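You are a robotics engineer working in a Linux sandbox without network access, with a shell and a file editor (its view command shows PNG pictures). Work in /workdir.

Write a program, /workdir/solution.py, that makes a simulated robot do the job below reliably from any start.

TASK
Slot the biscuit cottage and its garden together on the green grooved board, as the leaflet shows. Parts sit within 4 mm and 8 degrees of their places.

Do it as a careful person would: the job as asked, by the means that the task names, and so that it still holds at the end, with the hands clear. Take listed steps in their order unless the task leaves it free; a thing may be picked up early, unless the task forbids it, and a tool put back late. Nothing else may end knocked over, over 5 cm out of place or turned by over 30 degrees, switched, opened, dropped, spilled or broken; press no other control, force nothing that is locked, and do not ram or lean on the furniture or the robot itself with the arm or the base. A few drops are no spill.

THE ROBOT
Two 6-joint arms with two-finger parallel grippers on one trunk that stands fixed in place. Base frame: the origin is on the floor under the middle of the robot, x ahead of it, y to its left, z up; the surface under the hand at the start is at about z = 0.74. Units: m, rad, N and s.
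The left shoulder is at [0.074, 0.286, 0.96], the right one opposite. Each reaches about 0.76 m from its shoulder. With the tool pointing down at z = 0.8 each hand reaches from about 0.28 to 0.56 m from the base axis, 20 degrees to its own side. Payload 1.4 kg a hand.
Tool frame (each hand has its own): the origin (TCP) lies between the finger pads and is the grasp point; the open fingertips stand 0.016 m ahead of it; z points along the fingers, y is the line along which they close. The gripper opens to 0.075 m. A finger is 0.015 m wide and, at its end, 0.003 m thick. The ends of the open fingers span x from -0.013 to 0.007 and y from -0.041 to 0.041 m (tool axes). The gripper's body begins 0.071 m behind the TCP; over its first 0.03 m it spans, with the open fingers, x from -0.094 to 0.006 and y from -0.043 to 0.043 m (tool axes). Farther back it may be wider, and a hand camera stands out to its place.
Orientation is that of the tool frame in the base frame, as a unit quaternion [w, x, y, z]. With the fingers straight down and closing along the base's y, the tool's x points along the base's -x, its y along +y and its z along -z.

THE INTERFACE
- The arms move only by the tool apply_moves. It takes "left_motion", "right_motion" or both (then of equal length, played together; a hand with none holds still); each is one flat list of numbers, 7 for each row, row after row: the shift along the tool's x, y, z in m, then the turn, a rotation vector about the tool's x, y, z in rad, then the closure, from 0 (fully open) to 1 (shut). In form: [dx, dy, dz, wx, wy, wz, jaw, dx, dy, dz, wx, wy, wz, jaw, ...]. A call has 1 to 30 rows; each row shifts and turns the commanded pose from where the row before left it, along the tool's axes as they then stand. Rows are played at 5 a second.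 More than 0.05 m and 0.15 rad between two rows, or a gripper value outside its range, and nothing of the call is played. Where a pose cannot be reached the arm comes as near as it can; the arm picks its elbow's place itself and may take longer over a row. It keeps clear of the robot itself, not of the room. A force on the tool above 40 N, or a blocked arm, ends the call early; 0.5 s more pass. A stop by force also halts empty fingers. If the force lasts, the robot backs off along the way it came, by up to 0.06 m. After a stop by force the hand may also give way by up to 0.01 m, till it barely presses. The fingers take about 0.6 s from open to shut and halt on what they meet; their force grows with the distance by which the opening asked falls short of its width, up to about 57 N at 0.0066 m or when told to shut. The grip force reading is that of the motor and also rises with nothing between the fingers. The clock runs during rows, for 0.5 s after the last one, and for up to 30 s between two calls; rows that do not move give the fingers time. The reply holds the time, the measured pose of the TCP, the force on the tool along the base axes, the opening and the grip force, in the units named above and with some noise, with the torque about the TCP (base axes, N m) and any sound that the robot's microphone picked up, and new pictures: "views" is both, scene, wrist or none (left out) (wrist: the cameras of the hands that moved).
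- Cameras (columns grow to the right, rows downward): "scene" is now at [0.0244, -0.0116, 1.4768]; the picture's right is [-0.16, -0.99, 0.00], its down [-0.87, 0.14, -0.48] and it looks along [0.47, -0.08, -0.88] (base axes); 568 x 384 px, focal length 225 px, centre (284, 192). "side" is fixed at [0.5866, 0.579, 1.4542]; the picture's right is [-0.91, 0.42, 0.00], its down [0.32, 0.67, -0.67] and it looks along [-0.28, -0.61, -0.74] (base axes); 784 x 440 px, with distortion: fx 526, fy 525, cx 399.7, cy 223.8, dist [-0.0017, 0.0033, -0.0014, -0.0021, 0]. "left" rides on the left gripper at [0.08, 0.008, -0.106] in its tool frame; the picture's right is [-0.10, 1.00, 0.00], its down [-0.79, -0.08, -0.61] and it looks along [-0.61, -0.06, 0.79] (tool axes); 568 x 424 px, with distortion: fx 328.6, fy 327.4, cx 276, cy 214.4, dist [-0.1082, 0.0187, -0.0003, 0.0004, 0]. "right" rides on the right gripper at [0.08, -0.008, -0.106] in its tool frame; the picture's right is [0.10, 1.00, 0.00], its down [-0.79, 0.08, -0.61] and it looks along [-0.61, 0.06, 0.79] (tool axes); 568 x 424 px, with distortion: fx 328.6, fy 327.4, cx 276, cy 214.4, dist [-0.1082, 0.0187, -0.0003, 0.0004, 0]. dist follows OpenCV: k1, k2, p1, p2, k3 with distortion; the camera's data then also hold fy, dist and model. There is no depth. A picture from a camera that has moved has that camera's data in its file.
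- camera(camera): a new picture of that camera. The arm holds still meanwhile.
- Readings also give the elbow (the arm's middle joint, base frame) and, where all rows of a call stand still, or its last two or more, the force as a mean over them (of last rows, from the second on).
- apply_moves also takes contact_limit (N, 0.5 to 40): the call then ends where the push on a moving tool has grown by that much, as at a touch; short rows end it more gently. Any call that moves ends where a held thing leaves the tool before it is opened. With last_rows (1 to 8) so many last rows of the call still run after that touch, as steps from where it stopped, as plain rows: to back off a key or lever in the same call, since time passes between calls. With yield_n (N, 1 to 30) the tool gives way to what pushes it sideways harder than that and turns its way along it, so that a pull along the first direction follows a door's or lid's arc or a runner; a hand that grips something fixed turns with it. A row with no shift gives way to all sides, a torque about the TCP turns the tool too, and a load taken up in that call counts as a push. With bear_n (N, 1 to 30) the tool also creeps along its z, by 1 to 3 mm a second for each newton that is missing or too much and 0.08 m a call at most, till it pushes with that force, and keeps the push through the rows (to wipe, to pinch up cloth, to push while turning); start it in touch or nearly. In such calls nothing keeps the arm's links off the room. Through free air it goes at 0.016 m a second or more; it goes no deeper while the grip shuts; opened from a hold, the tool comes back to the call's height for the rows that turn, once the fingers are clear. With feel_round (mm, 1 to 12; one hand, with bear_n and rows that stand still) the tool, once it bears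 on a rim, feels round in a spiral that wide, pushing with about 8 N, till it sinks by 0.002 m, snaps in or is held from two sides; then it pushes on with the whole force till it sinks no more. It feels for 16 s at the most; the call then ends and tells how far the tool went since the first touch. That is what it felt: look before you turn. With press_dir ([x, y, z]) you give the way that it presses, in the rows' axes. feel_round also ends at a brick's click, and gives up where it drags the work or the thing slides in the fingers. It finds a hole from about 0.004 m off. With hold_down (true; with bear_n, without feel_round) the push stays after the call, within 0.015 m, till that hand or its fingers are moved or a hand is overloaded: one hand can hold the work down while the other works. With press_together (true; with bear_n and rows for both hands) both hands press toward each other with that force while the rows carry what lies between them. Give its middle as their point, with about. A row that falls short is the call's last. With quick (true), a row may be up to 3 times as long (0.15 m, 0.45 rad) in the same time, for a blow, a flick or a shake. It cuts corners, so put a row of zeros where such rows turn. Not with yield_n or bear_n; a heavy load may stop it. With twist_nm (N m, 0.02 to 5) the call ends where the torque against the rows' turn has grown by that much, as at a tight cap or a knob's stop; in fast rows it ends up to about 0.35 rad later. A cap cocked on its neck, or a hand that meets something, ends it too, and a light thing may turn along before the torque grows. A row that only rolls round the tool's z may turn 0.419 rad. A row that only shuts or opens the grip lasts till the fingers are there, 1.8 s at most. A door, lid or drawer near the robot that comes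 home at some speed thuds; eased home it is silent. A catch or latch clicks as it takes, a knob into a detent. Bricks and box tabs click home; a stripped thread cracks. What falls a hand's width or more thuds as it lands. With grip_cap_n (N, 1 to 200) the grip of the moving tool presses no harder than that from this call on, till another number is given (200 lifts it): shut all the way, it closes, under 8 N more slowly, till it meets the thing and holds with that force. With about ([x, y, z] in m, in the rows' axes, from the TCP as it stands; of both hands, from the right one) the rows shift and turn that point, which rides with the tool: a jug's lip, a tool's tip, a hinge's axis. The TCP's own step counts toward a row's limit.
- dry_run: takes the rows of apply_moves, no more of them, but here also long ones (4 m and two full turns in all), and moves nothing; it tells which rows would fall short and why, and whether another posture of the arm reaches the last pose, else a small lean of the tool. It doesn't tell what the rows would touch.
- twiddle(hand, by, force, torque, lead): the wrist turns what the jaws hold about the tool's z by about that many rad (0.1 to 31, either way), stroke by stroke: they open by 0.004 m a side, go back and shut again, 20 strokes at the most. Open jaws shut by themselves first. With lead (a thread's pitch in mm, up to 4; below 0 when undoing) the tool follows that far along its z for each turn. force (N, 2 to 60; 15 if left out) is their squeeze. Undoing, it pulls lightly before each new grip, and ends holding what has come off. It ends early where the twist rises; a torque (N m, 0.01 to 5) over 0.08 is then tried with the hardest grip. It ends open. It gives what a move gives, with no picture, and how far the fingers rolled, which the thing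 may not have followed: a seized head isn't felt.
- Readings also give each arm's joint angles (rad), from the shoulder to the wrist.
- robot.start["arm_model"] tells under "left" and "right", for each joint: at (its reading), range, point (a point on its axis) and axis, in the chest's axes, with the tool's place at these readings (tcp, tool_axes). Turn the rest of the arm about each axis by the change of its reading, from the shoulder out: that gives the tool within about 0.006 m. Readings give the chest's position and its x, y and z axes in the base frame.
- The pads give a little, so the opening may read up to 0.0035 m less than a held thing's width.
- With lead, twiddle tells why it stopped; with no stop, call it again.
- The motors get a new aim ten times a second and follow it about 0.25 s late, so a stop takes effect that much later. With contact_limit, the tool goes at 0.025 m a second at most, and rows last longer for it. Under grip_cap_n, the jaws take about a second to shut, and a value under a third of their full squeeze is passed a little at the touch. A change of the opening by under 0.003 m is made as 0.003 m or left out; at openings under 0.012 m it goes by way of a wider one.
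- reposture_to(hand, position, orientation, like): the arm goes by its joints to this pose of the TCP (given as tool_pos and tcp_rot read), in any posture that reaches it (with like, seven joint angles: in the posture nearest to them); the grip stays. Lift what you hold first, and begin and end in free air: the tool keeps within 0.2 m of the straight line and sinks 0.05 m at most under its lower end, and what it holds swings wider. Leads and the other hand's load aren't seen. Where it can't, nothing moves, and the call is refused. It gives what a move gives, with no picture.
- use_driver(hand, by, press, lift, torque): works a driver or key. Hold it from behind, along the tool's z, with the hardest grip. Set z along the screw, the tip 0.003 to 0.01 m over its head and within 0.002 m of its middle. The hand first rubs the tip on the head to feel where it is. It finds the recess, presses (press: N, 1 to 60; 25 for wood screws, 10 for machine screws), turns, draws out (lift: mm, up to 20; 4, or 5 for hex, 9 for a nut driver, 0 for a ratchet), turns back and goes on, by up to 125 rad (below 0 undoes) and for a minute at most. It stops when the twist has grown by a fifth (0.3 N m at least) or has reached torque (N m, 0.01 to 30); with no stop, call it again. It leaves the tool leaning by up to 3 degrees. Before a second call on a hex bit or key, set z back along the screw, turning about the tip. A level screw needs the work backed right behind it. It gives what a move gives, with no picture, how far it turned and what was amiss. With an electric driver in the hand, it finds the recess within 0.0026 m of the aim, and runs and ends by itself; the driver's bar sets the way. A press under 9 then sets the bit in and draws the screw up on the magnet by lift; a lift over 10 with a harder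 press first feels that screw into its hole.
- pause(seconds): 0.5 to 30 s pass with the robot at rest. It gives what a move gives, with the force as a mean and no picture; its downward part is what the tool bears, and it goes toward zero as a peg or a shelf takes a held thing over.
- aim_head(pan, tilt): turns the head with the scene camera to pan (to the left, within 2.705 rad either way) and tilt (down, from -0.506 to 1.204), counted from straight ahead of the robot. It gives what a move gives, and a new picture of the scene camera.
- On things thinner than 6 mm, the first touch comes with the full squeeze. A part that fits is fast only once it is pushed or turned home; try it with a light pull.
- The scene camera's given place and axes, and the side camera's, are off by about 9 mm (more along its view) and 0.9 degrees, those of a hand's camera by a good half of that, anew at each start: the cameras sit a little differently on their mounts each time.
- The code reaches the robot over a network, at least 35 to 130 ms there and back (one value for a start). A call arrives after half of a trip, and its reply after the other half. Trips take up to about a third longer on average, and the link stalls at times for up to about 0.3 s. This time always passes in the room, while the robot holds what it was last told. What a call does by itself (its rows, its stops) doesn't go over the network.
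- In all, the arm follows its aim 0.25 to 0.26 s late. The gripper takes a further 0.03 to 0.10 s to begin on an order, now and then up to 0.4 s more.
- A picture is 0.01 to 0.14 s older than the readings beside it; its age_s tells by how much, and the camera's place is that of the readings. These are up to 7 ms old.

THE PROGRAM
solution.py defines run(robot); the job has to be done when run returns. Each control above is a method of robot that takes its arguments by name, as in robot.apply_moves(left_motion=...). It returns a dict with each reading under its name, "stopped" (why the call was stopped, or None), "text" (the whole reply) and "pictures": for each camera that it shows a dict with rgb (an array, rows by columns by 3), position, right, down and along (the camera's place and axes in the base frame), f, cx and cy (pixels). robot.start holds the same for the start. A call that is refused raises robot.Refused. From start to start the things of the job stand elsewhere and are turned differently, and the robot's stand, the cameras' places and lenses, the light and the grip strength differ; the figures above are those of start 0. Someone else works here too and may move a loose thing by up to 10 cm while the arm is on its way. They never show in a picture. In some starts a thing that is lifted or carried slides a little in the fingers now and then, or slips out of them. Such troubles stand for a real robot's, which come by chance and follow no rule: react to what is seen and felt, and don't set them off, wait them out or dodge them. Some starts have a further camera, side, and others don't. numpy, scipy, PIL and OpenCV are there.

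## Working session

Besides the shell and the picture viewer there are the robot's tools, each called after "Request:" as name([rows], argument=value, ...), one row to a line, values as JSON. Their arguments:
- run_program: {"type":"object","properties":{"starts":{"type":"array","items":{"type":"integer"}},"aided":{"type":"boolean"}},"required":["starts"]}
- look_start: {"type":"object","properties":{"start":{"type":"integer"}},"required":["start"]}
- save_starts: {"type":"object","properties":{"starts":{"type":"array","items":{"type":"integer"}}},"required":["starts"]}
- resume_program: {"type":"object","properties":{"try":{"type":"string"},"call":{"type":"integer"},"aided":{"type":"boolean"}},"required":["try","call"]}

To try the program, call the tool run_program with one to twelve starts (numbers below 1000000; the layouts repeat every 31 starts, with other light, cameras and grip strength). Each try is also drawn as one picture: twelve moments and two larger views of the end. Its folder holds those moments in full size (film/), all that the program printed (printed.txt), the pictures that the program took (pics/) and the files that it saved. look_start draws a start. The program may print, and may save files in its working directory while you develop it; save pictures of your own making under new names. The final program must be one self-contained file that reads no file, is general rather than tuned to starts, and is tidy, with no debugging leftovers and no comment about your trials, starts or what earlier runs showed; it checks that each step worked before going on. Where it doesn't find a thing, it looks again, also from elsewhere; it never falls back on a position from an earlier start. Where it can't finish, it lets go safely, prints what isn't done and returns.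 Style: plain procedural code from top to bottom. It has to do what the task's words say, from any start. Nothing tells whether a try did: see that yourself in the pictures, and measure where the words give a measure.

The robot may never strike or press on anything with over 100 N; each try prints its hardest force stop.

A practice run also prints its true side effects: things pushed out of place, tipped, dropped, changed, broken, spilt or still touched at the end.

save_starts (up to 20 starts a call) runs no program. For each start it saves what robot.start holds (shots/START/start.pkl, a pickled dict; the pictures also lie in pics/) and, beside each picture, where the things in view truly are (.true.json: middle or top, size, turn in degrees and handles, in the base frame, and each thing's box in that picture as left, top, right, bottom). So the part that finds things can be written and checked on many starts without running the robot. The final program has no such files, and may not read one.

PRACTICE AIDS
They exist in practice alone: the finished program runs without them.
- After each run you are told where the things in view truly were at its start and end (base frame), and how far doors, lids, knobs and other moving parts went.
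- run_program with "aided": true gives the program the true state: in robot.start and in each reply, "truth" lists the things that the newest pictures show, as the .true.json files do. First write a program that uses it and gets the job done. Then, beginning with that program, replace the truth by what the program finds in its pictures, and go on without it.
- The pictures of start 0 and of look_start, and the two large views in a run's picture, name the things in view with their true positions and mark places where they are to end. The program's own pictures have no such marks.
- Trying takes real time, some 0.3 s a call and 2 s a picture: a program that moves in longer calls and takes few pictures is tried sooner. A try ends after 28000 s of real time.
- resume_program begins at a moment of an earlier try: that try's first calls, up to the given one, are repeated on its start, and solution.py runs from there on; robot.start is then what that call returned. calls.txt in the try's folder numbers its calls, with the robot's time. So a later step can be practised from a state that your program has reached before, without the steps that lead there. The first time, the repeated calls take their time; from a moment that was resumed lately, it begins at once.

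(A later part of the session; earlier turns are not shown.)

```bash
cd /workdir; ls; wc -l src/*.py; cat src/a_head.py src/b_solids.py src/c_shapes.py
```

```text
__pycache__
armcal.pkl
armcal.py
armcal2.py
boardba.py
boardfit.py
brief.py
core.py
core_old.py
dev2.py
dev3.py
devlib.py
devrun.py
devw.py
e1.py
ed.py
fake.py
fing0.py
kin.py
kinfit.py
layout.json
lib0.py
pics
pl.sh
plantest.py
rackba.py
reach0.py
rect0.py
rect1.py
res.py
runs
shots
sm.sh
sol_dev.py
solution.py
src
src_old
src_v1
src_v2
src_v3
start0
t.py
t2.py
v
   56 src/a_head.py
  153 src/b_solids.py
   72 src/c_shapes.py
   84 src/d_arm.py
  169 src/e_vision.py
  201 src/f_world.py
  240 src/g_plan.py
  176 src/h_move.py
  263 src/i_look.py
  315 src/j_job.py
   84 src/k_run.py
 1813 total
"""Slots the biscuit cottage and its garden together on the grooved board."""
import cv2
import numpy as np
from scipy.spatial import ConvexHull, cKDTree
from scipy.spatial.transform import Rotation

MM = 0.001
DEG = np.pi / 180
TABLE_Z = 0.74
HANDS = ("left", "right")


# ---------------------------------------------------------------- poses (4 x 4)

def shift(x=0.0, y=0.0, z=0.0):
    pose = np.eye(4)
    pose[:3, 3] = x, y, z
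    return pose


def turn(x=0.0, y=0.0, z=0.0):
    pose = np.eye(4)
    pose[:3, :3] = cv2.Rodrigues(np.array([x, y, z], float))[0]
    return pose


def from_six(six):
    return shift(*six[:3]) @ turn(*six[3:])


def to_six(pose):
    return np.r_[pose[:3, 3], Rotation.from_matrix(pose[:3, :3]).as_rotvec()]


def inv(pose):
    back = np.eye(4)
    back[:3, :3] = pose[:3, :3].T
    back[:3, 3] = -pose[:3, :3].T @ pose[:3, 3]
    return back


def carry(pose, points):
    return points @ pose[:3, :3].T + pose[:3, 3]


def adjoint(pose):
    """Takes a small motion (shift, turn) from the pose's own axes to the outer ones."""
    matrix = np.kron(np.eye(2), pose[:3, :3])
    matrix[:3, 3:] = np.cross(pose[:3, 3], pose[:3, :3].T).T
    return matrix


def unit(vectors):
    return vectors / np.maximum(np.linalg.norm(vectors, axis=-1, keepdims=True), 1e-12)


# ---------------------------------------------------------------- solids

PAINTS = {
    "mat": (215, 210, 200), "rack": (205, 204, 200), "lawn": (140, 185, 115),
    "rail": (165, 215, 135), "pond": (65, 175, 170), "path": (230, 212, 175),
    "biscuit": (170, 105, 55), "leaf": (115, 160, 60), "fir": (45, 105, 60),
    "red": (190, 45, 45), "yellow": (205, 175, 55), "pink": (228, 140, 155),
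    "finger": (55, 55, 55),
}
PAINT = {name: i for i, name in enumerate(PAINTS)}
RGB = np.array(list(PAINTS.values()), float)
UPRIGHT = turn(x=90 * DEG)


def rectangle(x, y, length, width):
    return np.array([(-1, -1), (1, -1), (1, 1), (-1, 1)]) * (length / 2, width / 2) + (x, y)


def ellipse(x, y, a, b, count=36):
    angle = np.arange(count) * 2 * np.pi / count
    return np.c_[x + a * np.cos(angle), y + b * np.sin(angle)]


def mirrored(half):
    """The whole outline from its right half, listed from the foot to the top."""
    half = np.array(half, float)
    return np.r_[half, half[half[:, 0] > 0][::-1] * (-1, 1)]


def spaced(a, b, step):
    count = max(1, round(np.linalg.norm(b - a) / step))
    return a + (b - a) * ((np.arange(count)[:, None] + 0.5) / count)


def within_outline(a, b, uv):
    u, v = uv[:, :1], uv[:, 1:2]
    slope = (b[:, 0] - a[:, 0]) / (b[:, 1] - a[:, 1] + 1e-15)
    crossed = ((a[:, 1] > v) != (b[:, 1] > v)) & (u < a[:, 0] + (v - a[:, 1]) * slope)
    return crossed.sum(1) % 2 == 1


def prism(loops, low, high, face, side, frame=np.eye(4), step=3.0):
    """An outline (anticlockwise, then holes clockwise; mm) drawn out from low to high.

    Its edge points are what pictures are matched with; its skin is what the hands keep clear of."""
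    loops = [np.array(loop, float) * MM for loop in loops]
    low, high, step = low * MM, high * MM, step * MM
    a = np.concatenate(loops)
    b = np.concatenate([np.roll(loop, -1, 0) for loop in loops])
    way = unit(b - a)
    before = unit(a - np.concatenate([np.roll(loop, 1, 0) for loop in loops]))
    levels = (low, high) if high - low > MM else (high,)
    lines = [(np.r_[p, z], np.r_[q, z]) for p, q in zip(a, b) for z in levels]
    lines += [(np.r_[p, low], np.r_[p, high]) for p in a[(way * before).sum(1) < 0.85] if len(levels) == 2]
    runs = [spaced(p, q, step) for p, q in lines]
    tangents = np.concatenate([np.tile(unit(q - p), (len(run), 1)) for run, (p, q) in zip(runs, lines)])
    points = np.concatenate(runs)
    grid = np.mgrid[a[:, 0].min():a[:, 0].max():0.004, a[:, 1].min():a[:, 1].max():0.004].reshape(2, -1).T
    grid = grid[within_outline(a, b, grid)]
    skin = np.concatenate([points] + [np.c_[grid, np.full(len(grid), z)] for z in levels])
    return {"frame": frame, "a": a, "b": b, "out": np.c_[way[:, 1], -way[:, 0]],
            "box": np.array([np.r_[a.min(0), low], np.r_[a.max(0), high]]),
            "face": PAINT[face], "side": PAINT[side], "skin": carry(frame, skin),
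            "points": carry(frame, points), "tangents": tangents @ frame[:3, :3].T, "normals": 0 * points}


def lump(corners, paint, step):
    """The convex body round these corners (mm), with a skin of points this far apart."""
    corners = np.array(corners, float) * MM
    hull = ConvexHull(corners)
    skin = np.concatenate([spaced(p, c, step * MM / 2) for a, b, c in corners[hull.simplices]
                           for p in spaced(a, b, step * MM / 2)])
    skin = np.r_[corners, skin]
    skin = skin[np.unique(np.round(skin / (step * MM)), axis=0, return_index=True)[1]]
    none = np.zeros((0, 3))
    return {"frame": np.eye(4), "planes": np.unique(hull.equations.round(7), axis=0), "face": PAINT[paint],
            "box": np.array([corners.min(0), corners.max(0)]), "skin": skin, "pad": (0.6 * step - 1.8) * MM,
            "points": none, "tangents": none, "normals": none}


def dome(profile, paint):
    """A round body from its (radius, height) profile; its outline in a picture depends on the view."""
    profile = np.array(profile, float)
    solid = lump([(x, y, z) for radius, z in profile for x, y in ellipse(0, 0, radius, radius, 20)], paint, 4)
    ring = ellipse(0, 0, 1, 1, 30)
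    points = [np.c_[ring * profile[0, 0], np.zeros(len(ring))]]
    tangents, normals = [np.c_[ring[:, ::-1] * (-1, 1), np.zeros(len(ring))]], [0 * points[0]]
    for a, b in zip(profile, profile[1:]):
        up, out = unit(b - a) * (-1, 1)
        for radius, z in spaced(a, b, 2.5):
            points.append(np.c_[ring * radius, np.full(len(ring), z)])
            normals.append(np.c_[ring * out, np.full(len(ring), up)])
            tangents.append(0 * points[0])
    return dict(solid, points=np.concatenate(points) * MM, tangents=np.concatenate(tangents),
                normals=np.concatenate(normals))


def hit_prism(solid, eye, rays):
    a, b, out = solid["a"], solid["b"], solid["out"]
    low, high = solid["box"][:, 2]
    front = ((eye[:2] - a) * out).sum(1)
    rate = rays[:, :2] @ out.T
    far = -front / np.minimum(rate, -1e-12)
    along = ((eye[:2] - a) * (b - a)).sum(1) + far * (rays[:, :2] @ (b - a).T)
    level = eye[2] + far * rays[:, 2:]
    met = (front > 0) & (along >= 0) & (along <= ((b - a) ** 2).sum(1)) & (level >= low) & (level <= high)
    far = np.where(met & (rate < 0), far, np.inf)
    normal = np.c_[out[far.argmin(1)], np.zeros(len(rays))]
    far = far.min(1)
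    paint = np.full(len(rays), solid["side"])
    if not low <= eye[2] <= high:
        cap = (np.clip(eye[2], low, high) - eye[2]) / rays[:, 2]
        met = (cap > 0) & within_outline(a, b, eye[:2] + cap[:, None] * rays[:, :2])
        far[met], paint[met], normal[met] = cap[met], solid["face"], (0, 0, np.sign(eye[2] - high))
    return far, paint, normal


def hit_lump(solid, eye, rays):
    planes = solid["planes"]
    rate = rays @ planes[:, :3].T + 1e-15
    far = -(planes[:, :3] @ eye + planes[:, 3]) / rate
    enter = np.where(rate < 0, far, -np.inf)
    leave = np.where(rate > 0, far, np.inf).min(1)
    far = np.where((enter.max(1) < leave) & (leave > 0), enter.max(1), np.inf)
    return far, np.full(len(rays), solid["face"]), planes[enter.argmax(1), :3]


def cast(bodies, eye, rays):
    """Distance, paint, surface normal and body number of what each ray meets first."""
    far = np.where(rays[:, 2] < 0, (TABLE_Z - 0.01 - eye[2]) / np.minimum(rays[:, 2], -1e-9), 9.0)
    paint = np.full(len(rays), PAINT["mat"])
    normal = np.tile((0.0, 0.0, 1.0), (len(rays), 1))
    owner = np.full(len(rays), -1)
    for number, body in enumerate(bodies):
        for solid in body["solids"]:
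            frame = body["pose"] @ solid["frame"]
            start = carry(inv(frame), eye)
            to_middle = frame[:3, :3] @ (solid["box"].mean(0) - start)
            radius = np.linalg.norm(solid["box"][1] - solid["box"][0]) / 2
            near = np.flatnonzero(to_middle @ to_middle - (rays @ to_middle) ** 2 < radius ** 2)
            local = rays[near] @ frame[:3, :3] + 1e-15
            slabs = (solid["box"][:, None] + [[[-1e-6]], [[1e-6]]] - start) / local
            inside = slabs.min(0).max(1) < slabs.max(0).min(1)
            if inside.any():
                near = near[inside]
                t, p, n = (hit_lump if "planes" in solid else hit_prism)(solid, start, local[inside])
                first = t < far[near]
                near = near[first]
                far[near], paint[near], owner[near] = t[first], p[first], number
                normal[near] = n[first] @ frame[:3, :3].T
    return far, paint, normal, owner


# ---------------------------------------------------------------- the kit (mm)
# A standing biscuit has x along it, y through it and z up from the middle of its foot.

LAWN_TOP, RACK_TOP, RAIL = 5, 8, 9
SLOPE = np.arctan2(38, 56)
SLOPE_FRAME = shift(z=100 * MM) @ turn(y=SLOPE) @ shift(x=42.5 * MM)
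TAB = carry(SLOPE_FRAME, np.array([(7, 0, 0), (7, 0, 9), (4, 0, 13), (-4, 0, 13), (-7, 0, 9), (-7, 0, 0)]) * MM)
TIERS = [(34, 0), (34, 10), (36, 18), (23, 36), (29, 36), (17, 58), (21.5, 58)]
HALF_OUTLINES = {
    "wall": [(54, 0), (54, 60), (41.6, 60), (39.6, 57), (39.6, 30.5), (30.4, 30.5), (30.4, 57), (28.4, 60)],
    "gable": [(27, 0), (27, 11), (31.4, 17), (31.4, 31), (40.6, 31), (40.6, 17), (45, 11), (45, 0), (56, 0), (56, 62),
              *(TAB[:, ::2] / MM), (3.8, 97.4), (3.8, 115.5), (2.3, 118)],
    "cleft tree": TIERS + [(13, 72), (6.6, 72), (4.6, 69), (4.6, 38)],
    "pointed tree": [(4.6, 39), (4.6, 17), (9, 11), (9, 0)] + TIERS + [(0, 90)],
    "toadstool": [(11, 0), (11, 10), (9, 24), (22, 24), (20.3, 33.2), (15.6, 41), (8.4, 46.2), (0, 48)],
    "frog": [(22, 0), (22, 11), (27, 19.5), (19, 26.5), (21, 38.5), (18.5, 50), (14, 54), (8.5, 53.5), (4, 48.5),
             (0, 47.5)],
    "gate": [(22, 0), (22, 30), (20.3, 36.1), (15.6, 41.3), (8.4, 44.8), (0, 46)],
    "fence": [(34, 0), (34, 30), (25.5, 38), (17, 30), (8.5, 38), (0, 30)],
}
ICING = {"cleft tree": "leaf", "pointed tree": "fir", "toadstool": "red", "frog": "leaf", "gate": "yellow"}
GROOVE_LENGTH = {"wall": 115.1, "gable": 119.2, "cleft tree": 75.2, "pointed tree": 75.2, "toadstool": 29.2,
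                 "frog": 51.3, "gate": 51.3, "fence": 75.2}

# Kind, x, y and heading in degrees of each groove.
BOARD_GROOVES = [("cleft tree", 82, 55.5, 0), ("wall", -81, 35.5, 90), ("wall", -9, 35.5, 90),
                 ("toadstool", -85, -52.5, 0), ("frog", 62, -34.5, 0), ("gate", 0, -91.5, 0),
                 ("fence", -132, -39.5, 90), ("fence", 132, -39.5, 90), ("fence", -72, -91.5, 0), ("fence", 72, -91.5, 0)]
RACK_GROOVES = {
    "house rack": [("wall", 0, -63, 0), ("wall", 0, -21, 0), ("gable", 0, 21, 0), ("gable", 0, 63, 0)],
    "garden rack": [("fence", -46, -90, 0), ("fence", 46, -90, 0), ("fence", -46, -45, 0), ("fence", 46, -45, 0),
                    ("gate", -46, 0, 0), ("toadstool", 46, 0, 0), ("frog", -46, 45, 0), ("cleft tree", 46, 45, 0),
                    ("pointed tree", -46, 90, 0)],
}
PLATES = ("board", *RACK_GROOVES)
PATH = [(-54, -5.5), (-45.7, -43.6), (-14.2, -65.1), (-8.6, -95), (9.9, -93), (2.3, -54.6), (-30, -32.6), (-36.6, -1.7)]


def spot(x, y, z, heading):
    return shift(x * MM, y * MM, z * MM) @ turn(z=heading * DEG)


def grooved_plate(length, width, top, grooves, paint, rail_paint):
    return [prism([rectangle(0, 0, length, width)], 0, top, paint, paint, step=4)] + [
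        prism([rectangle(0, 0, GROOVE_LENGTH[kind], 14.7)], 0, RAIL, rail_paint, paint, spot(x, y, top, heading), 4)
        for kind, x, y, heading in grooves]


SHAPES = {kind: [prism([mirrored(half)], -4, 4, ICING.get(kind, "biscuit"), "biscuit", UPRIGHT, 2.5)]
          for kind, half in HALF_OUTLINES.items()}
SHAPES["roof"] = [prism([rectangle(0, 0, 112, 58), rectangle(-35, 0, 10, 15.6)[::-1], rectangle(35, 0, 10, 15.6)[::-1]],
                        0, 8, "pink", "biscuit")]
SHAPES["gumdrop"] = [dome([(12.2, 0), (12.1, 5), (11.7, 10), (10.5, 14.5), (8.7, 18.5), (5, 21.2), (1, 22)], "red")]
SHAPES["house rack"] = grooved_plate(132, 160, RACK_TOP, RACK_GROOVES["house rack"], "rack", "rack")
SHAPES["garden rack"] = grooved_plate(182, 216, RACK_TOP, RACK_GROOVES["garden rack"], "rack", "rack")
SHAPES["board"] = grooved_plate(290, 215, LAWN_TOP, BOARD_GROOVES, "lawn", "rail") + [
    prism([ellipse(65.4, -43.5, 42.2, 33.5, 60)], LAWN_TOP, LAWN_TOP + 0.05, "pond", "pond"),
    prism([PATH], LAWN_TOP, LAWN_TOP + 0.05, "path", "path")]
SKINS = {kind: np.concatenate([solid["skin"] for solid in solids]) for kind, solids in SHAPES.items()}

# Where the parts belong in the board's frame, and the order of the leaflet's steps.
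HOUSE = spot(-45, 35.5, LAWN_TOP, 0)
PLACES = {kind: [spot(x, y, LAWN_TOP, heading) for k, x, y, heading in BOARD_GROOVES if k == kind]
          for kind, *_ in BOARD_GROOVES}
PLACES["pointed tree"] = [PLACES["cleft tree"][0] @ turn(z=90 * DEG)]
PLACES["gable"] = [HOUSE @ shift(y=y * MM) for y in (-35, 35)]
PLACES["roof"] = [HOUSE @ turn(z=side) @ SLOPE_FRAME @ turn(z=90 * DEG) for side in (0, np.pi)]
PLACES["gumdrop"] = [gable @ shift(z=108.5 * MM) for gable in PLACES["gable"]]
COVERED = ("cleft tree", "wall", "gable")
ORDER = ["cleft tree", "wall", "pointed tree", "gable", "roof", "toadstool", "frog", "gumdrop", "gate", "fence"]
```

```bash
cd /workdir; cat src/d_arm.py src/g_plan.py
```

```text
# ---------------------------------------------------------------- the arms' geometry

SHOULDER = {"left": shift(0.06, 0.3, 0.96), "right": shift(0.06, -0.3, 0.96)}
UPPER, FORE, KINK, WRIST, HAND, CRANK, OUTSET = 0.264, 0.2522, 0.2402, 0.074, 0.1663, 0.044, 0.02
JOINT_AXES = (2, 1, 1, 1, 2, 2)
JOINT_LOW = np.array([-2.5, -1.536, 0.45, -1.536, -1.536, -2.059])
JOINT_HIGH = np.array([2.5, 2.059, 3.054, 1.536, 1.536, 2.059])
DOWN = turn(y=np.pi)
FULL_OPENING, FINGERTIP = 0.075, 0.015


def box_corners(xs, ys, zs):
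    return [(x, y, z) for x in xs for y in ys for z in zs]


def finger(side):
    """One finger, from its inner face outward; each section is (z, x of its back, thickness)."""
    sections = [[(x, side * y, z) for x in (back, 6) for y in (0, thickness)]
                for z, back, thickness in ((15, -7, 3), (-15, -33, 9), (-37, -57, 18), (-53, -96, 28), (-72, -96, 28))]
    return [lump(sections[0] + sections[1], "finger", 3), lump(sections[1] + sections[2], "finger", 6),
            lump(sections[2] + sections[3] + sections[4], "finger", 10)]


FINGERS = {side: finger(side) for side in (-1, 1)}
PALM = [lump(box_corners((-96, 6), (-45, 45), (-100, -62)), "finger", 12),
        lump([(x, y, z) for x, y in ellipse(-44, 0, 33, 33, 8) for z in (-100, -205)], "finger", 16)]
HAND_CAMERA = [lump([(x, y, z) for x, z in ellipse(87, -115, 16, 16, 8) for y in (-19, 19)], "finger", 8),
               lump(box_corners((-10, 75), (-12, 12), (-122, -108)), "finger", 12)]
LINKS = {1: [lump(box_corners((-34, 34), (-34, 34), (20, 230)), "finger", 40)],
         2: [lump(box_corners((-42, 60), (-40, 40), (-42, 96)), "finger", 34),
             lump(box_corners((60, 245), (-34, 34), (24, 96)), "finger", 34)],
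         3: [lump(box_corners((-35, 110), (-36, 36), (-40, 75)), "finger", 24)]}


def joints_for(shoulder, tool):
    """The six joint angles (elbow up) for this tool pose; a pose out of reach gives a straight elbow."""
    x_axis, z_axis = tool[:3, 0], tool[:3, 2]
    wrist = tool[:3, 3] - CRANK * x_axis - HAND * z_axis - shoulder[:3, 3]
    pan = np.arctan2(wrist[1], wrist[0])
    outward, aside = np.array([np.cos(pan), np.sin(pan), 0]), np.array([-np.sin(pan), np.cos(pan), 0])
    pitch = np.arctan2(-z_axis[2], z_axis @ outward)
    out = np.hypot(wrist[0], wrist[1]) - OUTSET - WRIST * np.cos(pitch)
    up = wrist[2] + WRIST * np.sin(pitch)
    span = np.hypot(out, up)
    lift = np.arctan2(out, up) - np.arccos(min((UPPER ** 2 + span ** 2 - FORE ** 2) / (2 * UPPER * span), 1))
    elbow = KINK + np.arccos(np.clip((span ** 2 - UPPER ** 2 - FORE ** 2) / (2 * UPPER * FORE), -1, 1))
    x_unrolled = -np.sin(pitch) * outward - (0, 0, np.cos(pitch))
    y_unrolled = z_axis[[1, 2, 0]] * x_unrolled[[2, 0, 1]] - z_axis[[2, 0, 1]] * x_unrolled[[1, 2, 0]]
    roll = np.arctan2(y_unrolled @ x_axis, x_unrolled @ x_axis)
    yaw = np.arcsin(np.clip(z_axis @ aside, -1, 1))
    return np.array([pan, lift, elbow, pitch - lift - elbow + np.pi / 2, yaw, roll])


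def leeway(joints):
    """How far the joints stay from the ends of their ranges (rad)."""
    return min((joints - JOINT_LOW).min(), (JOINT_HIGH - joints).min())


def links_at(shoulder, joints):
    """The frames of the six joints, and last the tool's."""
    pan, lift, elbow, pitch, yaw, roll = joints
    frames = [shoulder @ turn(z=pan)]
    for step in (shift(x=OUTSET) @ turn(y=lift),
                 shift(z=UPPER) @ turn(y=elbow - np.pi / 2),
                 shift(x=FORE * np.cos(KINK), z=FORE * np.sin(KINK)) @ turn(y=pitch),
                 shift(x=WRIST) @ turn(z=yaw),
                 turn(y=np.pi / 2) @ turn(z=roll),
                 shift(x=CRANK, z=HAND)):
        frames.append(frames[-1] @ step)
    return frames


def arm_bodies(shoulder, joints, opening):
    """The two fingers, palm, camera, upper arm, forearm and wrist as bodies."""
    links = links_at(shoulder, joints)
    return ([{"pose": links[-1] @ shift(y=side * opening / 2), "solids": FINGERS[side]} for side in (-1, 1)]
            + [{"pose": links[-1], "solids": solids} for solids in (PALM, HAND_CAMERA)]
            + [{"pose": links[number], "solids": solids} for number, solids in LINKS.items()])


def skin_of(bodies):
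    return np.concatenate([carry(body["pose"], solid["skin"]) for body in bodies for solid in body["solids"]])


# ---------------------------------------------------------------- keeping clear

ARM_PADS = np.concatenate([np.full(len(solid["skin"]), solid["pad"])
                           for body in arm_bodies(np.eye(4), np.zeros(6), 0) for solid in body["solids"]])
HAND_POINTS = len(skin_of(arm_bodies(np.eye(4), np.zeros(6), 0)[:4]))
UP = np.array([0.0, 0.0, 1.0])
FAR, ROBOT_FRONT = 0.04, 0.115


def other(hand):
    return HANDS[1 - HANDS.index(hand)]


def mark_room(world):
    """Boxes to keep out of: the table, the robot's plate and mast, the wall, and what may stand left of and behind the kit."""
    points = np.r_[world["corners"], skin_of(bodies_of(world, PLATES))]
    points = points[points[:, 2] > TABLE_Z / 2]
    world["corners"] = np.array([points.min(0), points.max(0)])
    back, left = world["corners"][1, :2] + (0.015, 0.04)
    world["room"] = np.array(
        [[(-1, -1, 0), (2, 1, TABLE_Z - 0.008)], [(-1, -0.45, 0.797), (0.168, 0.45, 0.854)],
         [(-1, -0.05, 0), (0.01, 0.05, 2)], [(-1, -2, 0), (2, world["wall"] - 2 * MM, 2)],
         [(0.15, left, 0), (2, 1, TABLE_Z + 0.02)], [(pose_of(world, "house rack")[0, 3] - 0.09, left + 0.025, 0), (2, 1, 0.9)]]
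        + [[(back + 0.4 * height, world["leaflet"], 0), (2, 1, TABLE_Z + height + 0.06)] for height in np.arange(0, 0.25, 0.03)])


def is_free(world, point):
    """Whether the table at this point lies outside the boxes to keep out of."""
    point = np.r_[point[:2], TABLE_Z + 0.01]
    return not ((world["room"][:, 0] < point) & (point < world["room"][:, 1])).all(1).any()


def surroundings(world, without, arms=()):
    """What a hand has to keep clear of: the room, all things but those named, and these bodies of the other arm."""
    return {"things": cKDTree(skin_of(bodies_of(world, all_but(world, without))), balanced_tree=False),
            "room": world["room"], "arm": cKDTree(skin_of(arms) if arms else [(9, 9, 9)])}


def gap(around, points, pads):
    """The least distance of these padded points from the surroundings, up to FAR."""
    low, high, least = points.min(0) - FAR, points.max(0) + FAR, FAR
    for tree, margin in ((around["things"], 0.0), (around["arm"], 0.02)):
        limit = least + margin + pads
        near = ((points > tree.mins - limit[:, None]) & (points < tree.maxes + limit[:, None])).all(1)
        if near.any():
            away = tree.query(points[near], eps=0.1, distance_upper_bound=limit[near].max())[0]
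            least = min(least, (away - pads[near]).min() - margin)
    for box in around["room"][((around["room"][:, 0] < high) & (around["room"][:, 1] > low)).all(1)]:
        outside = points - np.clip(points, *box)
        least = min(least, np.sqrt(np.einsum("ij,ij->i", outside, outside).min()))
    return least


def arm_gap(around, shoulder, joints, opening, held=np.zeros((0, 3)), every=1):
    """The room round the arm and round these points that its tool holds."""
    arm = arm_bodies(shoulder, joints, opening)
    skin = skin_of(arm)
    return min(skin[:HAND_POINTS, 0].min() - ROBOT_FRONT,
               gap(around, np.r_[skin[::every], carry(arm[2]["pose"], held)], np.r_[ARM_PADS[::every], np.zeros(len(held))]))


def strain(world, hand, tool):
    """The cost of a tool pose near the arm's limits; infinite beyond them."""
    joints = joints_for(shoulder_of(world, hand), tool) - joint_bias(world, hand)
    spare = leeway(joints)
    return 6 * max(0.0, 0.16 - spare) + 2 * max(0.0, 1.0 - joints[2]) if spare > 0.04 else np.inf


# ---------------------------------------------------------------- choosing a grip

# Where the fingers may close on two edges of a biscuit: the frame of the touch, the width (mm) and the cost.
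# A wall is held between its slots, a gable between its peg and the lower side of a tab.
EDGE_GRIPS = {kind: [(shift(z=z * MM), width, cost) for z, width, cost in grips] for kind, grips in {
    "wall": [(57, 60.8, 0.5)], "cleft tree": [(58, 43, 0), (36, 58, 0.1)], "pointed tree": [(58, 43, 0), (36, 58, 0.2)],
    "toadstool": [(25, 44, 0)], "frog": [(38, 42, 0)], "gate": [(27, 44, 0), (33, 44, 0.3)],
    "fence": [(25, 68, 0), (31, 68, 0.3)]}.items()}
EDGE_GRIPS["gable"] = [(shift(z=100 * MM) @ turn(y=side * SLOPE) @ spot(side * 18.5, 0, 10.5, 0), 62, 0) for side in (-1, 1)]
# x and z (mm) of spots where they may pinch its faces, and the cost: the gripper cannot shut softly on so thin a thing.
FACE_GRIPS = {
    "wall": [(0, 50, 1.0), (18, 50, 1.1), (47, 48, 1.6)], "gable": [(0, 86, 1.0), (22, 76, 1.2), (45, 55, 1.7)],
    "cleft tree": [(11, 58, 1.0), (19, 42, 1.2)], "pointed tree": [(17, 47, 1.2), (22, 32, 1.4)],
    "toadstool": [(0, 39, 1.0)], "frog": [(0, 42, 1.0)], "gate": [(0, 37, 1.0)], "fence": [(0, 30, 1.0), (17, 30, 1.2)],
}
# How far above its place (mm) a part first meets what takes it.
ENTRY = {"gable": 60, "pointed tree": 72, "roof": 13, "gumdrop": 10}
HOVER = 9 * MM
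DETOUR = 1.5


def grip_at(tool, width, cost, spare=40, askew=0.0):
    """A grip: the tool's pose in the part's frame, the width held, the room for a finger, how far off level it closes."""
    return {"tool": tool, "width": width * MM, "cost": cost, "spare": spare * MM, "askew": askew}


def grips_for(kind):
    """The ways to hold a part. A gumdrop by the wall or far away can only be pinched askew, to fetch it."""
    grips = []
    for lean in np.arange(-70, 71, 7) * DEG:
        tool, cost, dip = turn(y=lean) @ DOWN, 0.8 * lean ** 2, abs(np.sin(lean))
        for touch, width, extra in EDGE_GRIPS.get(kind, []):
            grips.append(grip_at(touch @ spot(0, 0, 3 * dip * (kind == "gable"), 90) @ tool @ shift(z=-6 * MM),
                                 width, cost + extra, 2.4 if kind == "wall" else 40))
        for x, z, extra in FACE_GRIPS.get(kind, []):
            grips += [grip_at(spot(side * x, 0, z, 0) @ tool, 8, cost + extra) for side in (-1, 1)[not x:]]
        if kind == "roof" and abs(lean) < 50 * DEG:
            grips += [grip_at(spot(x, 0, 0.5 + 6.5 * dip, 0) @ tool @ shift(z=-FINGERTIP), 58, 2 * cost + abs(x) / 40)
                      for x in (-14, 0, 14)]
        if kind == "gumdrop" and -57 * DEG < lean < 36 * DEG:
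            grips.append(grip_at(shift(z=9.5 * MM) @ tool @ shift(z=(7 - 4 * dip) * MM - FINGERTIP), 24, cost, 6))
            for askew in np.array([-17, -9, 9, 17]) * DEG:
                height = 18.5 * abs(np.sin(askew)) + (4 - dip) * np.cos(lean) + 6.5 * dip
                grips.append(grip_at(shift(z=height * MM) @ turn(x=askew) @ tool @ shift(z=(4 - dip) * MM - FINGERTIP),
                                     24, cost + 14 * askew ** 2, 3.5, askew))
    part, palm = cKDTree(SKINS[kind]), skin_of([{"pose": np.eye(4), "solids": PALM + HAND_CAMERA}])
    return [grip for grip in grips if part.query(carry(grip["tool"], palm))[0].min() > 10 * MM]


GRIPS = {kind: grips_for(kind) for kind in ORDER}


def likenesses(kind):
    """The turns that leave a part looking the same."""
    count = 24 if kind == "gumdrop" else 2
    return [turn(z=2 * np.pi * i / count) for i in range(count)]


def opening_for(grip, spare):
    """The fingers' opening with this much to spare on either side, as far as there is room for it."""
    return min(grip["width"] + 2 * min(spare, grip["spare"]), FULL_OPENING)


def way_out(pose):
    """The direction in which a part leaves the seat that it has in this pose."""
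    return pose[:3, 2] if pose[2, 2] > 0.7 else UP


def seat_at(parent, local, entry, cost=0.0, tilt=np.eye(4), name=None):
    """A seat that a part meets entry above it; it is let go there, displaced by tilt."""
    return {"parent": parent, "local": local, "entry": entry, "cost": cost, "tilt": tilt, "name": name}


def seats_for(kind, place):
    """Where the hand needs it, a roof is hooked over its tabs too flat, or a foot set in its groove askew."""
    if kind == "roof":
        hinge = shift(y=29 * MM)
        tilts = [(6 * angle, hinge @ turn(x=-angle) @ inv(hinge)) for angle in np.array([0, 9, 17, 24]) * DEG]
    else:
        angles = (0,) if kind in ENTRY else (0, -4, 4, -7, 7)
        tilts = [(abs(angle) / 4, shift(z=abs(angle) * MM / 4) @ turn(x=angle * DEG)) for angle in angles]
    return [seat_at("board", place, ENTRY.get(kind, RAIL) * MM, cost, tilt) for cost, tilt in tilts]


def stations(world, hand, grip, kind, seats):
    """Each way in which the hand reaches one of these seats with this grip, cheapest first."""
    found = []
    for seat in seats:
        pose = pose_of(world, seat["parent"]) @ seat["local"]
        for likeness in () if grip["askew"] and seat["parent"] else likenesses(kind):
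            low = pose @ seat["tilt"] @ likeness @ grip["tool"]
            high = shift(*way_out(pose) * (seat["entry"] + HOVER)) @ low
            cost = strain(world, hand, low)
            cost = max(cost, strain(world, hand, high)) if np.isfinite(cost) else cost
            if np.isfinite(cost):
                found.append(dict(seat, likeness=likeness, tools=(low, high), cost=cost + seat["cost"]))
    return sorted(found, key=lambda station: station["cost"])


def best_station(around, shoulder, found, opening, budget):
    """The cheapest of these stations once the room round the hand is counted in."""
    best = None
    for station in found:
        if station["cost"] >= budget:
            break
        room = min(arm_gap(around[station["name"]], shoulder, joints_for(shoulder, tool), opening)
                   for tool in station["tools"])
        cost = station["cost"] + (max(0.0, 8 * MM - room) / (5 * MM)) ** 2
        if room > 1.5 * MM and cost < budget:
            best, budget = dict(station, cost=cost), cost
    return best


def plan_move(world, kind, sources, targets):
    """The best hand and grip for taking a part from one of the sources to one of the targets; None if there is none."""
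    options = []
    for hand in HANDS:
        for grip in GRIPS[kind]:
            picks = stations(world, hand, grip, kind, sources)
            places = picks and stations(world, hand, grip, kind, targets)
            if places:
                grip = dict(grip, cost=grip["cost"] + sum(
                    failed["hand"] == hand and np.trace(inv(failed["grip"]["tool"]) @ grip["tool"]) > 3.9
                    for failed in world["failed"]))
                options.append((grip["cost"] + picks[0]["cost"] + places[0]["cost"], hand, grip, picks, places))
    around = {seat["name"]: surroundings(world, [seat["name"]]) for seat in sources}
    best = {"cost": np.inf}
    for least, hand, grip, picks, places in sorted(options, key=lambda option: option[0]):
        if least >= best["cost"]:
            break
        budget, shoulder = best["cost"] - grip["cost"], shoulder_of(world, hand)
        pick = best_station(around, shoulder, picks, opening_for(grip, 8 * MM), budget - places[0]["cost"])
        place = pick and best_station({None: around[pick["name"]]}, shoulder, places, opening_for(grip, 4 * MM),
                                      budget - pick["cost"])
        if place:
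            best = {"cost": grip["cost"] + pick["cost"] + place["cost"], "hand": hand, "grip": grip,
                    "pick": pick, "place": place, "targets": targets}
    return best if "hand" in best else None


def resting_seats(world, kind, names):
    """Where a part may wait for a second grip: in a free groove or, a flat one, on a free spot of the table."""
    if kind in GROOVE_LENGTH:
        seats = [seat_at(parent, spot(x, y, top, heading), RAIL * MM)
                 for parent, top, grooves in [("board", LAWN_TOP, BOARD_GROOVES),
                                              *((rack, RACK_TOP, RACK_GROOVES[rack]) for rack in RACK_GROOVES)]
                 for owner, x, y, heading in grooves if GROOVE_LENGTH[owner] > GROOVE_LENGTH[kind] - 4]
    else:
        seats = [seat_at(None, shift(x, y, TABLE_Z) @ turn(z=heading * DEG), 0.0)
                 for x in (0.26, 0.32, 0.38) for y in np.arange(-0.24, 0.25, 0.04)
                 for heading in ((0, 45, 90, 135) if kind == "roof" else (0,))]
    around = surroundings(world, [])
    skin = SKINS[kind][SKINS[kind][:, 2] > (RAIL + 8) * MM] if kind in GROOVE_LENGTH else SKINS[kind]
    return [seat for seat in seats
            if around["things"].query(carry(pose_of(world, seat["parent"]) @ seat["local"], skin))[0].min() > 7 * MM]


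def plan_route(world, kind, names, place):
    """The next move toward filling this place with one of these parts: straight there, or to a resting seat."""
    sources = [seat_at(world["things"][name]["parent"], world["things"][name]["local"], RAIL * MM, name=name)
               for name in names]
    best = plan_move(world, kind, sources, seats_for(kind, place))
    if best is None or best["cost"] > 2 * DETOUR:
        rests = []
        for seat in resting_seats(world, kind, names):
            onward = plan_move(world, kind, [seat], seats_for(kind, place))
            if onward:
                rests.append(dict(seat, cost=onward["cost"] + DETOUR))
        first = plan_move(world, kind, sources, rests)
        if first and (best is None or first["cost"] < best["cost"]):
            best = first
    return best
```

```bash
cd /workdir; cat src/h_move.py src/k_run.py
```

```text
# ---------------------------------------------------------------- moving

PARK = {hand: joints_for(SHOULDER[hand], shift(0.33, y, 1.15) @ turn(y=-1.0) @ DOWN)
        for hand, y in zip(HANDS, (0.33, -0.31))}
LEVERS = np.array([0.5, 0.5, 0.45, 0.3, 0.22, 0.13])
MOST_LEAD = 14 * MM


def as_read(world, hand, joints):
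    """The pose that the tool reads when the joints truly stand at these angles."""
    return links_at(SHOULDER[hand], joints - joint_bias(world, hand))[-1]


def lead_of(world, hand):
    """How far the commanded pose lies from where the tool has come to rest, in the tool's axes."""
    return to_six(inv(read_pose(world["reading"], hand)) @ world["aim"][hand])


def slackness(world, hand):
    """How many times farther than usual the tool trails its command, now that the arm is stretched so far."""
    return max(1.0, (np.linalg.norm((pose_of(world, hand) - SHOULDER[hand])[:2, 3]) / 0.46) ** 2)


def between(start, end, step):
    six = to_six(inv(start) @ end)
    count = int(np.ceil(max(np.linalg.norm(six[:3]) / step, np.linalg.norm(six[3:]) / min(0.145, 5 * step), 1)))
    return [start @ from_six(six * (i + 1) / count) for i in range(count)]


def play(world, hand, aims, step=0.03, **options):
    """Leads the commanded pose through these aims and lets the arm come to rest; False where it was cut short."""
    poses = [world["aim"][hand]]
    for aim in aims:
        poses += between(poses[-1], aim, step)
    rows = [[*to_six(inv(a) @ b), world["jaw"][hand]] for a, b in zip(poses, poses[1:] + poses[-1:])]
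    for first in range(0, len(rows), 30):
        reply = world["robot"].apply_moves(**{hand + "_motion": np.ravel(rows[first:first + 30]).tolist()}, **options)
        take_reading(world, reply)
        if reply["stopped"] or "out of reach" in reply["text"]:
            world["aim"][hand] = read_pose(reply, hand)
            return False
    world["aim"][hand] = poses[-1]
    return True


def set_opening(world, hand, opening):
    world["jaw"][hand] = float(np.clip(1 - opening / FULL_OPENING, 0, 1))


def shortened(vector, most):
    return vector * min(1, most / (np.linalg.norm(vector) + 1e-9))


def glide(world, hand, goal, step=6 * MM):
    """Goes straight to this tool pose, keeping the lead that the joints' friction needs but no more."""
    lead, axes = lead_of(world, hand), read_pose(world["reading"], hand)[:3, :3]
    ahead, slack = axes @ lead[:3], slackness(world, hand)
    ahead = np.r_[shortened(ahead[:2], 4.5 * MM * np.sqrt(slack)), shortened(ahead[2:], 7 * MM * slack)]
    lead = np.r_[ahead @ axes, shortened(lead[3:], 1.5 * DEG)]
    joints = np.clip(joints_for(shoulder_of(world, hand), goal) - joint_bias(world, hand), JOINT_LOW, JOINT_HIGH)
    return play(world, hand, [links_at(SHOULDER[hand], joints)[-1] @ from_six(lead)], step)


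def reach(world, hand, goal, tolerance, tries=4):
    """Glides to this tool pose until the readings agree; False if it is held up.

    The tolerance is one length, or three in the tool's axes."""
    for _ in range(tries):
        miss = to_six(inv(goal) @ pose_of(world, hand))
        if (np.abs(miss[:3]) < tolerance).all() and np.abs(miss[3:]).max() < 1.5 * DEG:
            break
        if not glide(world, hand, goal) or np.linalg.norm(lead_of(world, hand)[:3]) > MOST_LEAD * slackness(world, hand):
            return False
    return True


def relax(world, hand):
    """Takes the push off the tool."""
    play(world, hand, [read_pose(world["reading"], hand)])


def sway(world, hand, first, second):
    """Leads the tool twice round the ellipse with these half axes, while its push stays."""
    points = [np.sin(angle) * first + np.cos(angle) * second for angle in np.arange(25) * np.pi / 6]
    return play(world, hand, [shift(*point) @ world["aim"][hand] for point in points] + [world["aim"][hand]])


def lifted(shoulder, joints, height):
    """The joints with the tool raised by this much, and drawn in as far as the reach demands."""
    tool = links_at(shoulder, joints)[-1]
    inward = unit((shoulder - tool)[:3, 3] * (1, 1, 0))
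    for back in np.arange(0, 0.17, 0.02) if height else ():
        joints = joints_for(shoulder, shift(*(UP * height + inward * back)) @ tool)
        joints = np.clip(joints, JOINT_LOW + 0.12, JOINT_HIGH - 0.12)
        if joints[2] > 0.65:
            break
    return joints


def joint_line(start, end, step):
    count = int(np.ceil(np.linalg.norm((end - start) * LEVERS) / step + 1e-6))
    return [start + (end - start) * (i + 1) / count for i in range(count)]


def room_along(world, around, hand, start, end, opening, floor):
    """The least room round the arm and what it holds on this line of joints; it stops looking below floor."""
    held = carry(inv(pose_of(world, hand)), np.r_[np.zeros((0, 3)), *(
        skin_of(bodies_of(world, [name]))[::4] for name in children(world, hand))])
    room, line = FAR, joint_line(start, end, 0.022)
    for joints in line[::4] + line[2::4] + line[1::2]:
        room = min(room, arm_gap(around, shoulder_of(world, hand), joints, opening, held, 2))
        if room <= floor:
            break
    return room


def find_path(world, hand, goal, opening, arms):
    """Up, across and down again, no higher than it takes: the corners in joints, and the room they leave."""
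    around, shoulder, ends = surroundings(world, children(world, hand), arms), shoulder_of(world, hand), []
    for joints in (true_joints(world, hand), goal):
        floor = min(room_along(world, around, hand, joints, joints, opening, -1), 8 * MM) - 3 * MM
        vias = {height: lifted(shoulder, joints, height) for height in (0, 0.025, 0.05, 0.085, 0.12, 0.17)}
        ends.append([])
        for height, via in vias.items():
            if room_along(world, around, hand, ends[-1][-1][1] if ends[-1] else via, via, opening, floor) <= floor:
                break
            ends[-1].append((height, via))
    paths = [(a + b, [first, last]) for a, first in ends[0] for b, last in ends[1]]
    paths += [(1 + a + b, [first, PARK[hand], last]) for a, first in ends[0][-2:] for b, last in ends[1][-2:]]
    first, last = (end[-1][1] for end in ends)
    for mix in world["random"].random((16, 7)):
        paths.append((2, [first, lifted(shoulder, first + (last - first) * mix[:6], 0.01 + 0.2 * mix[6]), last]))
    best, most = None, 0.0
    for effort, vias in sorted(paths, key=lambda path: path[0]):
        if most > (28 if effort < 2 else 14) * MM:
            break
        room = FAR
        for a, b in zip(vias, vias[1:]):
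            room = min(room, room_along(world, around, hand, a, b, opening, most + 2 * MM)) if room > most + 2 * MM else 0
        if room > most + 2 * MM:
            best, most = vias + [goal], room
    return best, most


def travel(world, hand, goal, opening=None):
    """Takes the arm through free air to these joint angles; an empty other hand makes way if need be."""
    width = max(opening or 0, world["reading"][hand + "_grip_width"])
    path, room = find_path(world, hand, goal, width, arm_now(world, other(hand)))
    apart = cKDTree(skin_of(arm_now(world, other(hand)))).query(skin_of(arm_bodies(shoulder_of(world, hand), goal, width)))
    crowded = (room < 20 * MM or apart[0].min() < 60 * MM) and goal is not PARK[hand]
    if crowded and not children(world, other(hand)) and not parked(world, other(hand)):
        park(world, other(hand))
        path, room = find_path(world, hand, goal, width, arm_now(world, other(hand)))
    if room < 5 * MM:
        return False
    if opening is not None:
        set_opening(world, hand, opening)
    line = [true_joints(world, hand)]
    for corner, step in zip(path, (0.025, *[0.05] * (len(path) - 2), 0.02)):
        if np.abs(corner - line[-1]).max() > 1e-3:
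            line += joint_line(line[-1], corner, step) + [corner]
    return play(world, hand, [as_read(world, hand, joints) for joints in line[1:]], 0.048)


def parked(world, hand):
    return np.abs(true_joints(world, hand) - PARK[hand]).max() < 0.15


def park(world, hand):
    """Draws an arm back. There it touches nothing, so a long lead means that the command has drifted."""
    arrived = parked(world, hand) or travel(world, hand, PARK[hand])
    if arrived and np.linalg.norm(lead_of(world, hand)[:3]) > 9 * MM:
        world["aim"][hand] = read_pose(world["reading"], hand)
    return arrived


# ---------------------------------------------------------------- the job

def open_work(world, kind):
    """The places of this kind that are not yet filled, and the parts that are not yet in a place."""
    places, names = [], [name for name, thing in world["things"].items() if thing["kind"] == kind]
    for place in PLACES[kind]:
        there = [name for name in names if world["things"][name]["parent"] == "board" and in_place(world, name, place)]
        if there:
            names.remove(there[0])
        else:
            places.append(place)
    return places, names


def build(world, kind):
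    """Fills the places of one kind of part, the hardest first; True once all are filled."""
    world["failed"] = []
    for _ in range(2 * len(PLACES[kind]) + 5):
        places, names = open_work(world, kind)
        if not places or any(children(world, hand) for hand in HANDS) or any(missing(world, name) for name in ["board", *names]):
            break
        plans = [plan for plan in (plan_route(world, kind, names, place) for place in places) if plan]
        plan = max(plans, key=lambda plan: plan["cost"], default=None)
        if (plan is None or plan["cost"] > 2 * DETOUR) and ease_reach(world, names):
            continue
        if plan is None:
            break
        if not (take(world, plan) and deliver(world, plan)):
            world["failed"].append(plan)
    return not open_work(world, kind)[0]


def review(world):
    """Looks the work over from both sides, and searches for any part that is plainly no longer where it was set."""
    shares = {name: [] for name in children(world, "board")}
    for hand in HANDS:
        if watch(world, hand, showing(world, "board"), (0.22, 0.3), (40, 70)):
            view = look(world, hand)
            if fits(track(world, view, "board", NUDGED)):
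                for name, seen in shares.items():
                    seen += [share for share in [track(world, view, name, UNSETTLED)] if share is not None]
        park(world, hand)
    for name, seen in shares.items():
        if world["things"][name]["kind"] not in COVERED and not fits(max(seen, default=None)):
            inspect(world, name) or seek(world, name)


def clear_hands(world):
    """Puts down on the table whatever a hand still holds, and draws both hands back."""
    for hand in HANDS:
        for name in children(world, hand):
            for y in sorted(np.arange(-0.3, 0.31, 0.05), key=lambda y: abs(y - pose_of(world, hand)[1, 3])):
                part = pose_of(world, name)
                goal = shift(*np.array((0.27, y, TABLE_Z + 2 * MM)) - part[:3, 3]) @ pose_of(world, hand)
                if strain(world, hand, goal) < np.inf and travel(world, hand, joints_for(shoulder_of(world, hand), goal)):
                    break
            world["things"][name].update(parent=None, local=pose_of(world, name))
            set_opening(world, hand, FULL_OPENING)
            play(world, hand, [])
    for hand in HANDS:
        park(world, hand)


def assemble(world):
    """Follows the leaflet step by step, then looks the work over and mends what has come out of place."""
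    if not survey(world):
        print("Not done: the board or some of the kit was not found.")
    elif all(build(world, kind) for kind in ORDER):
        review(world)
        for kind in ORDER:
            if kind not in COVERED:
                build(world, kind)


def run(robot):
    world = new_world(robot)
    for stage in (assemble, clear_hands):
        try:
            stage(world)
        except robot.Refused as refusal:
            print("The robot refused a call:", refusal)
    for kind in ORDER:
        if open_work(world, kind)[0]:
            print(f"Not done: {len(open_work(world, kind)[0])} x {kind} not in place.")
```

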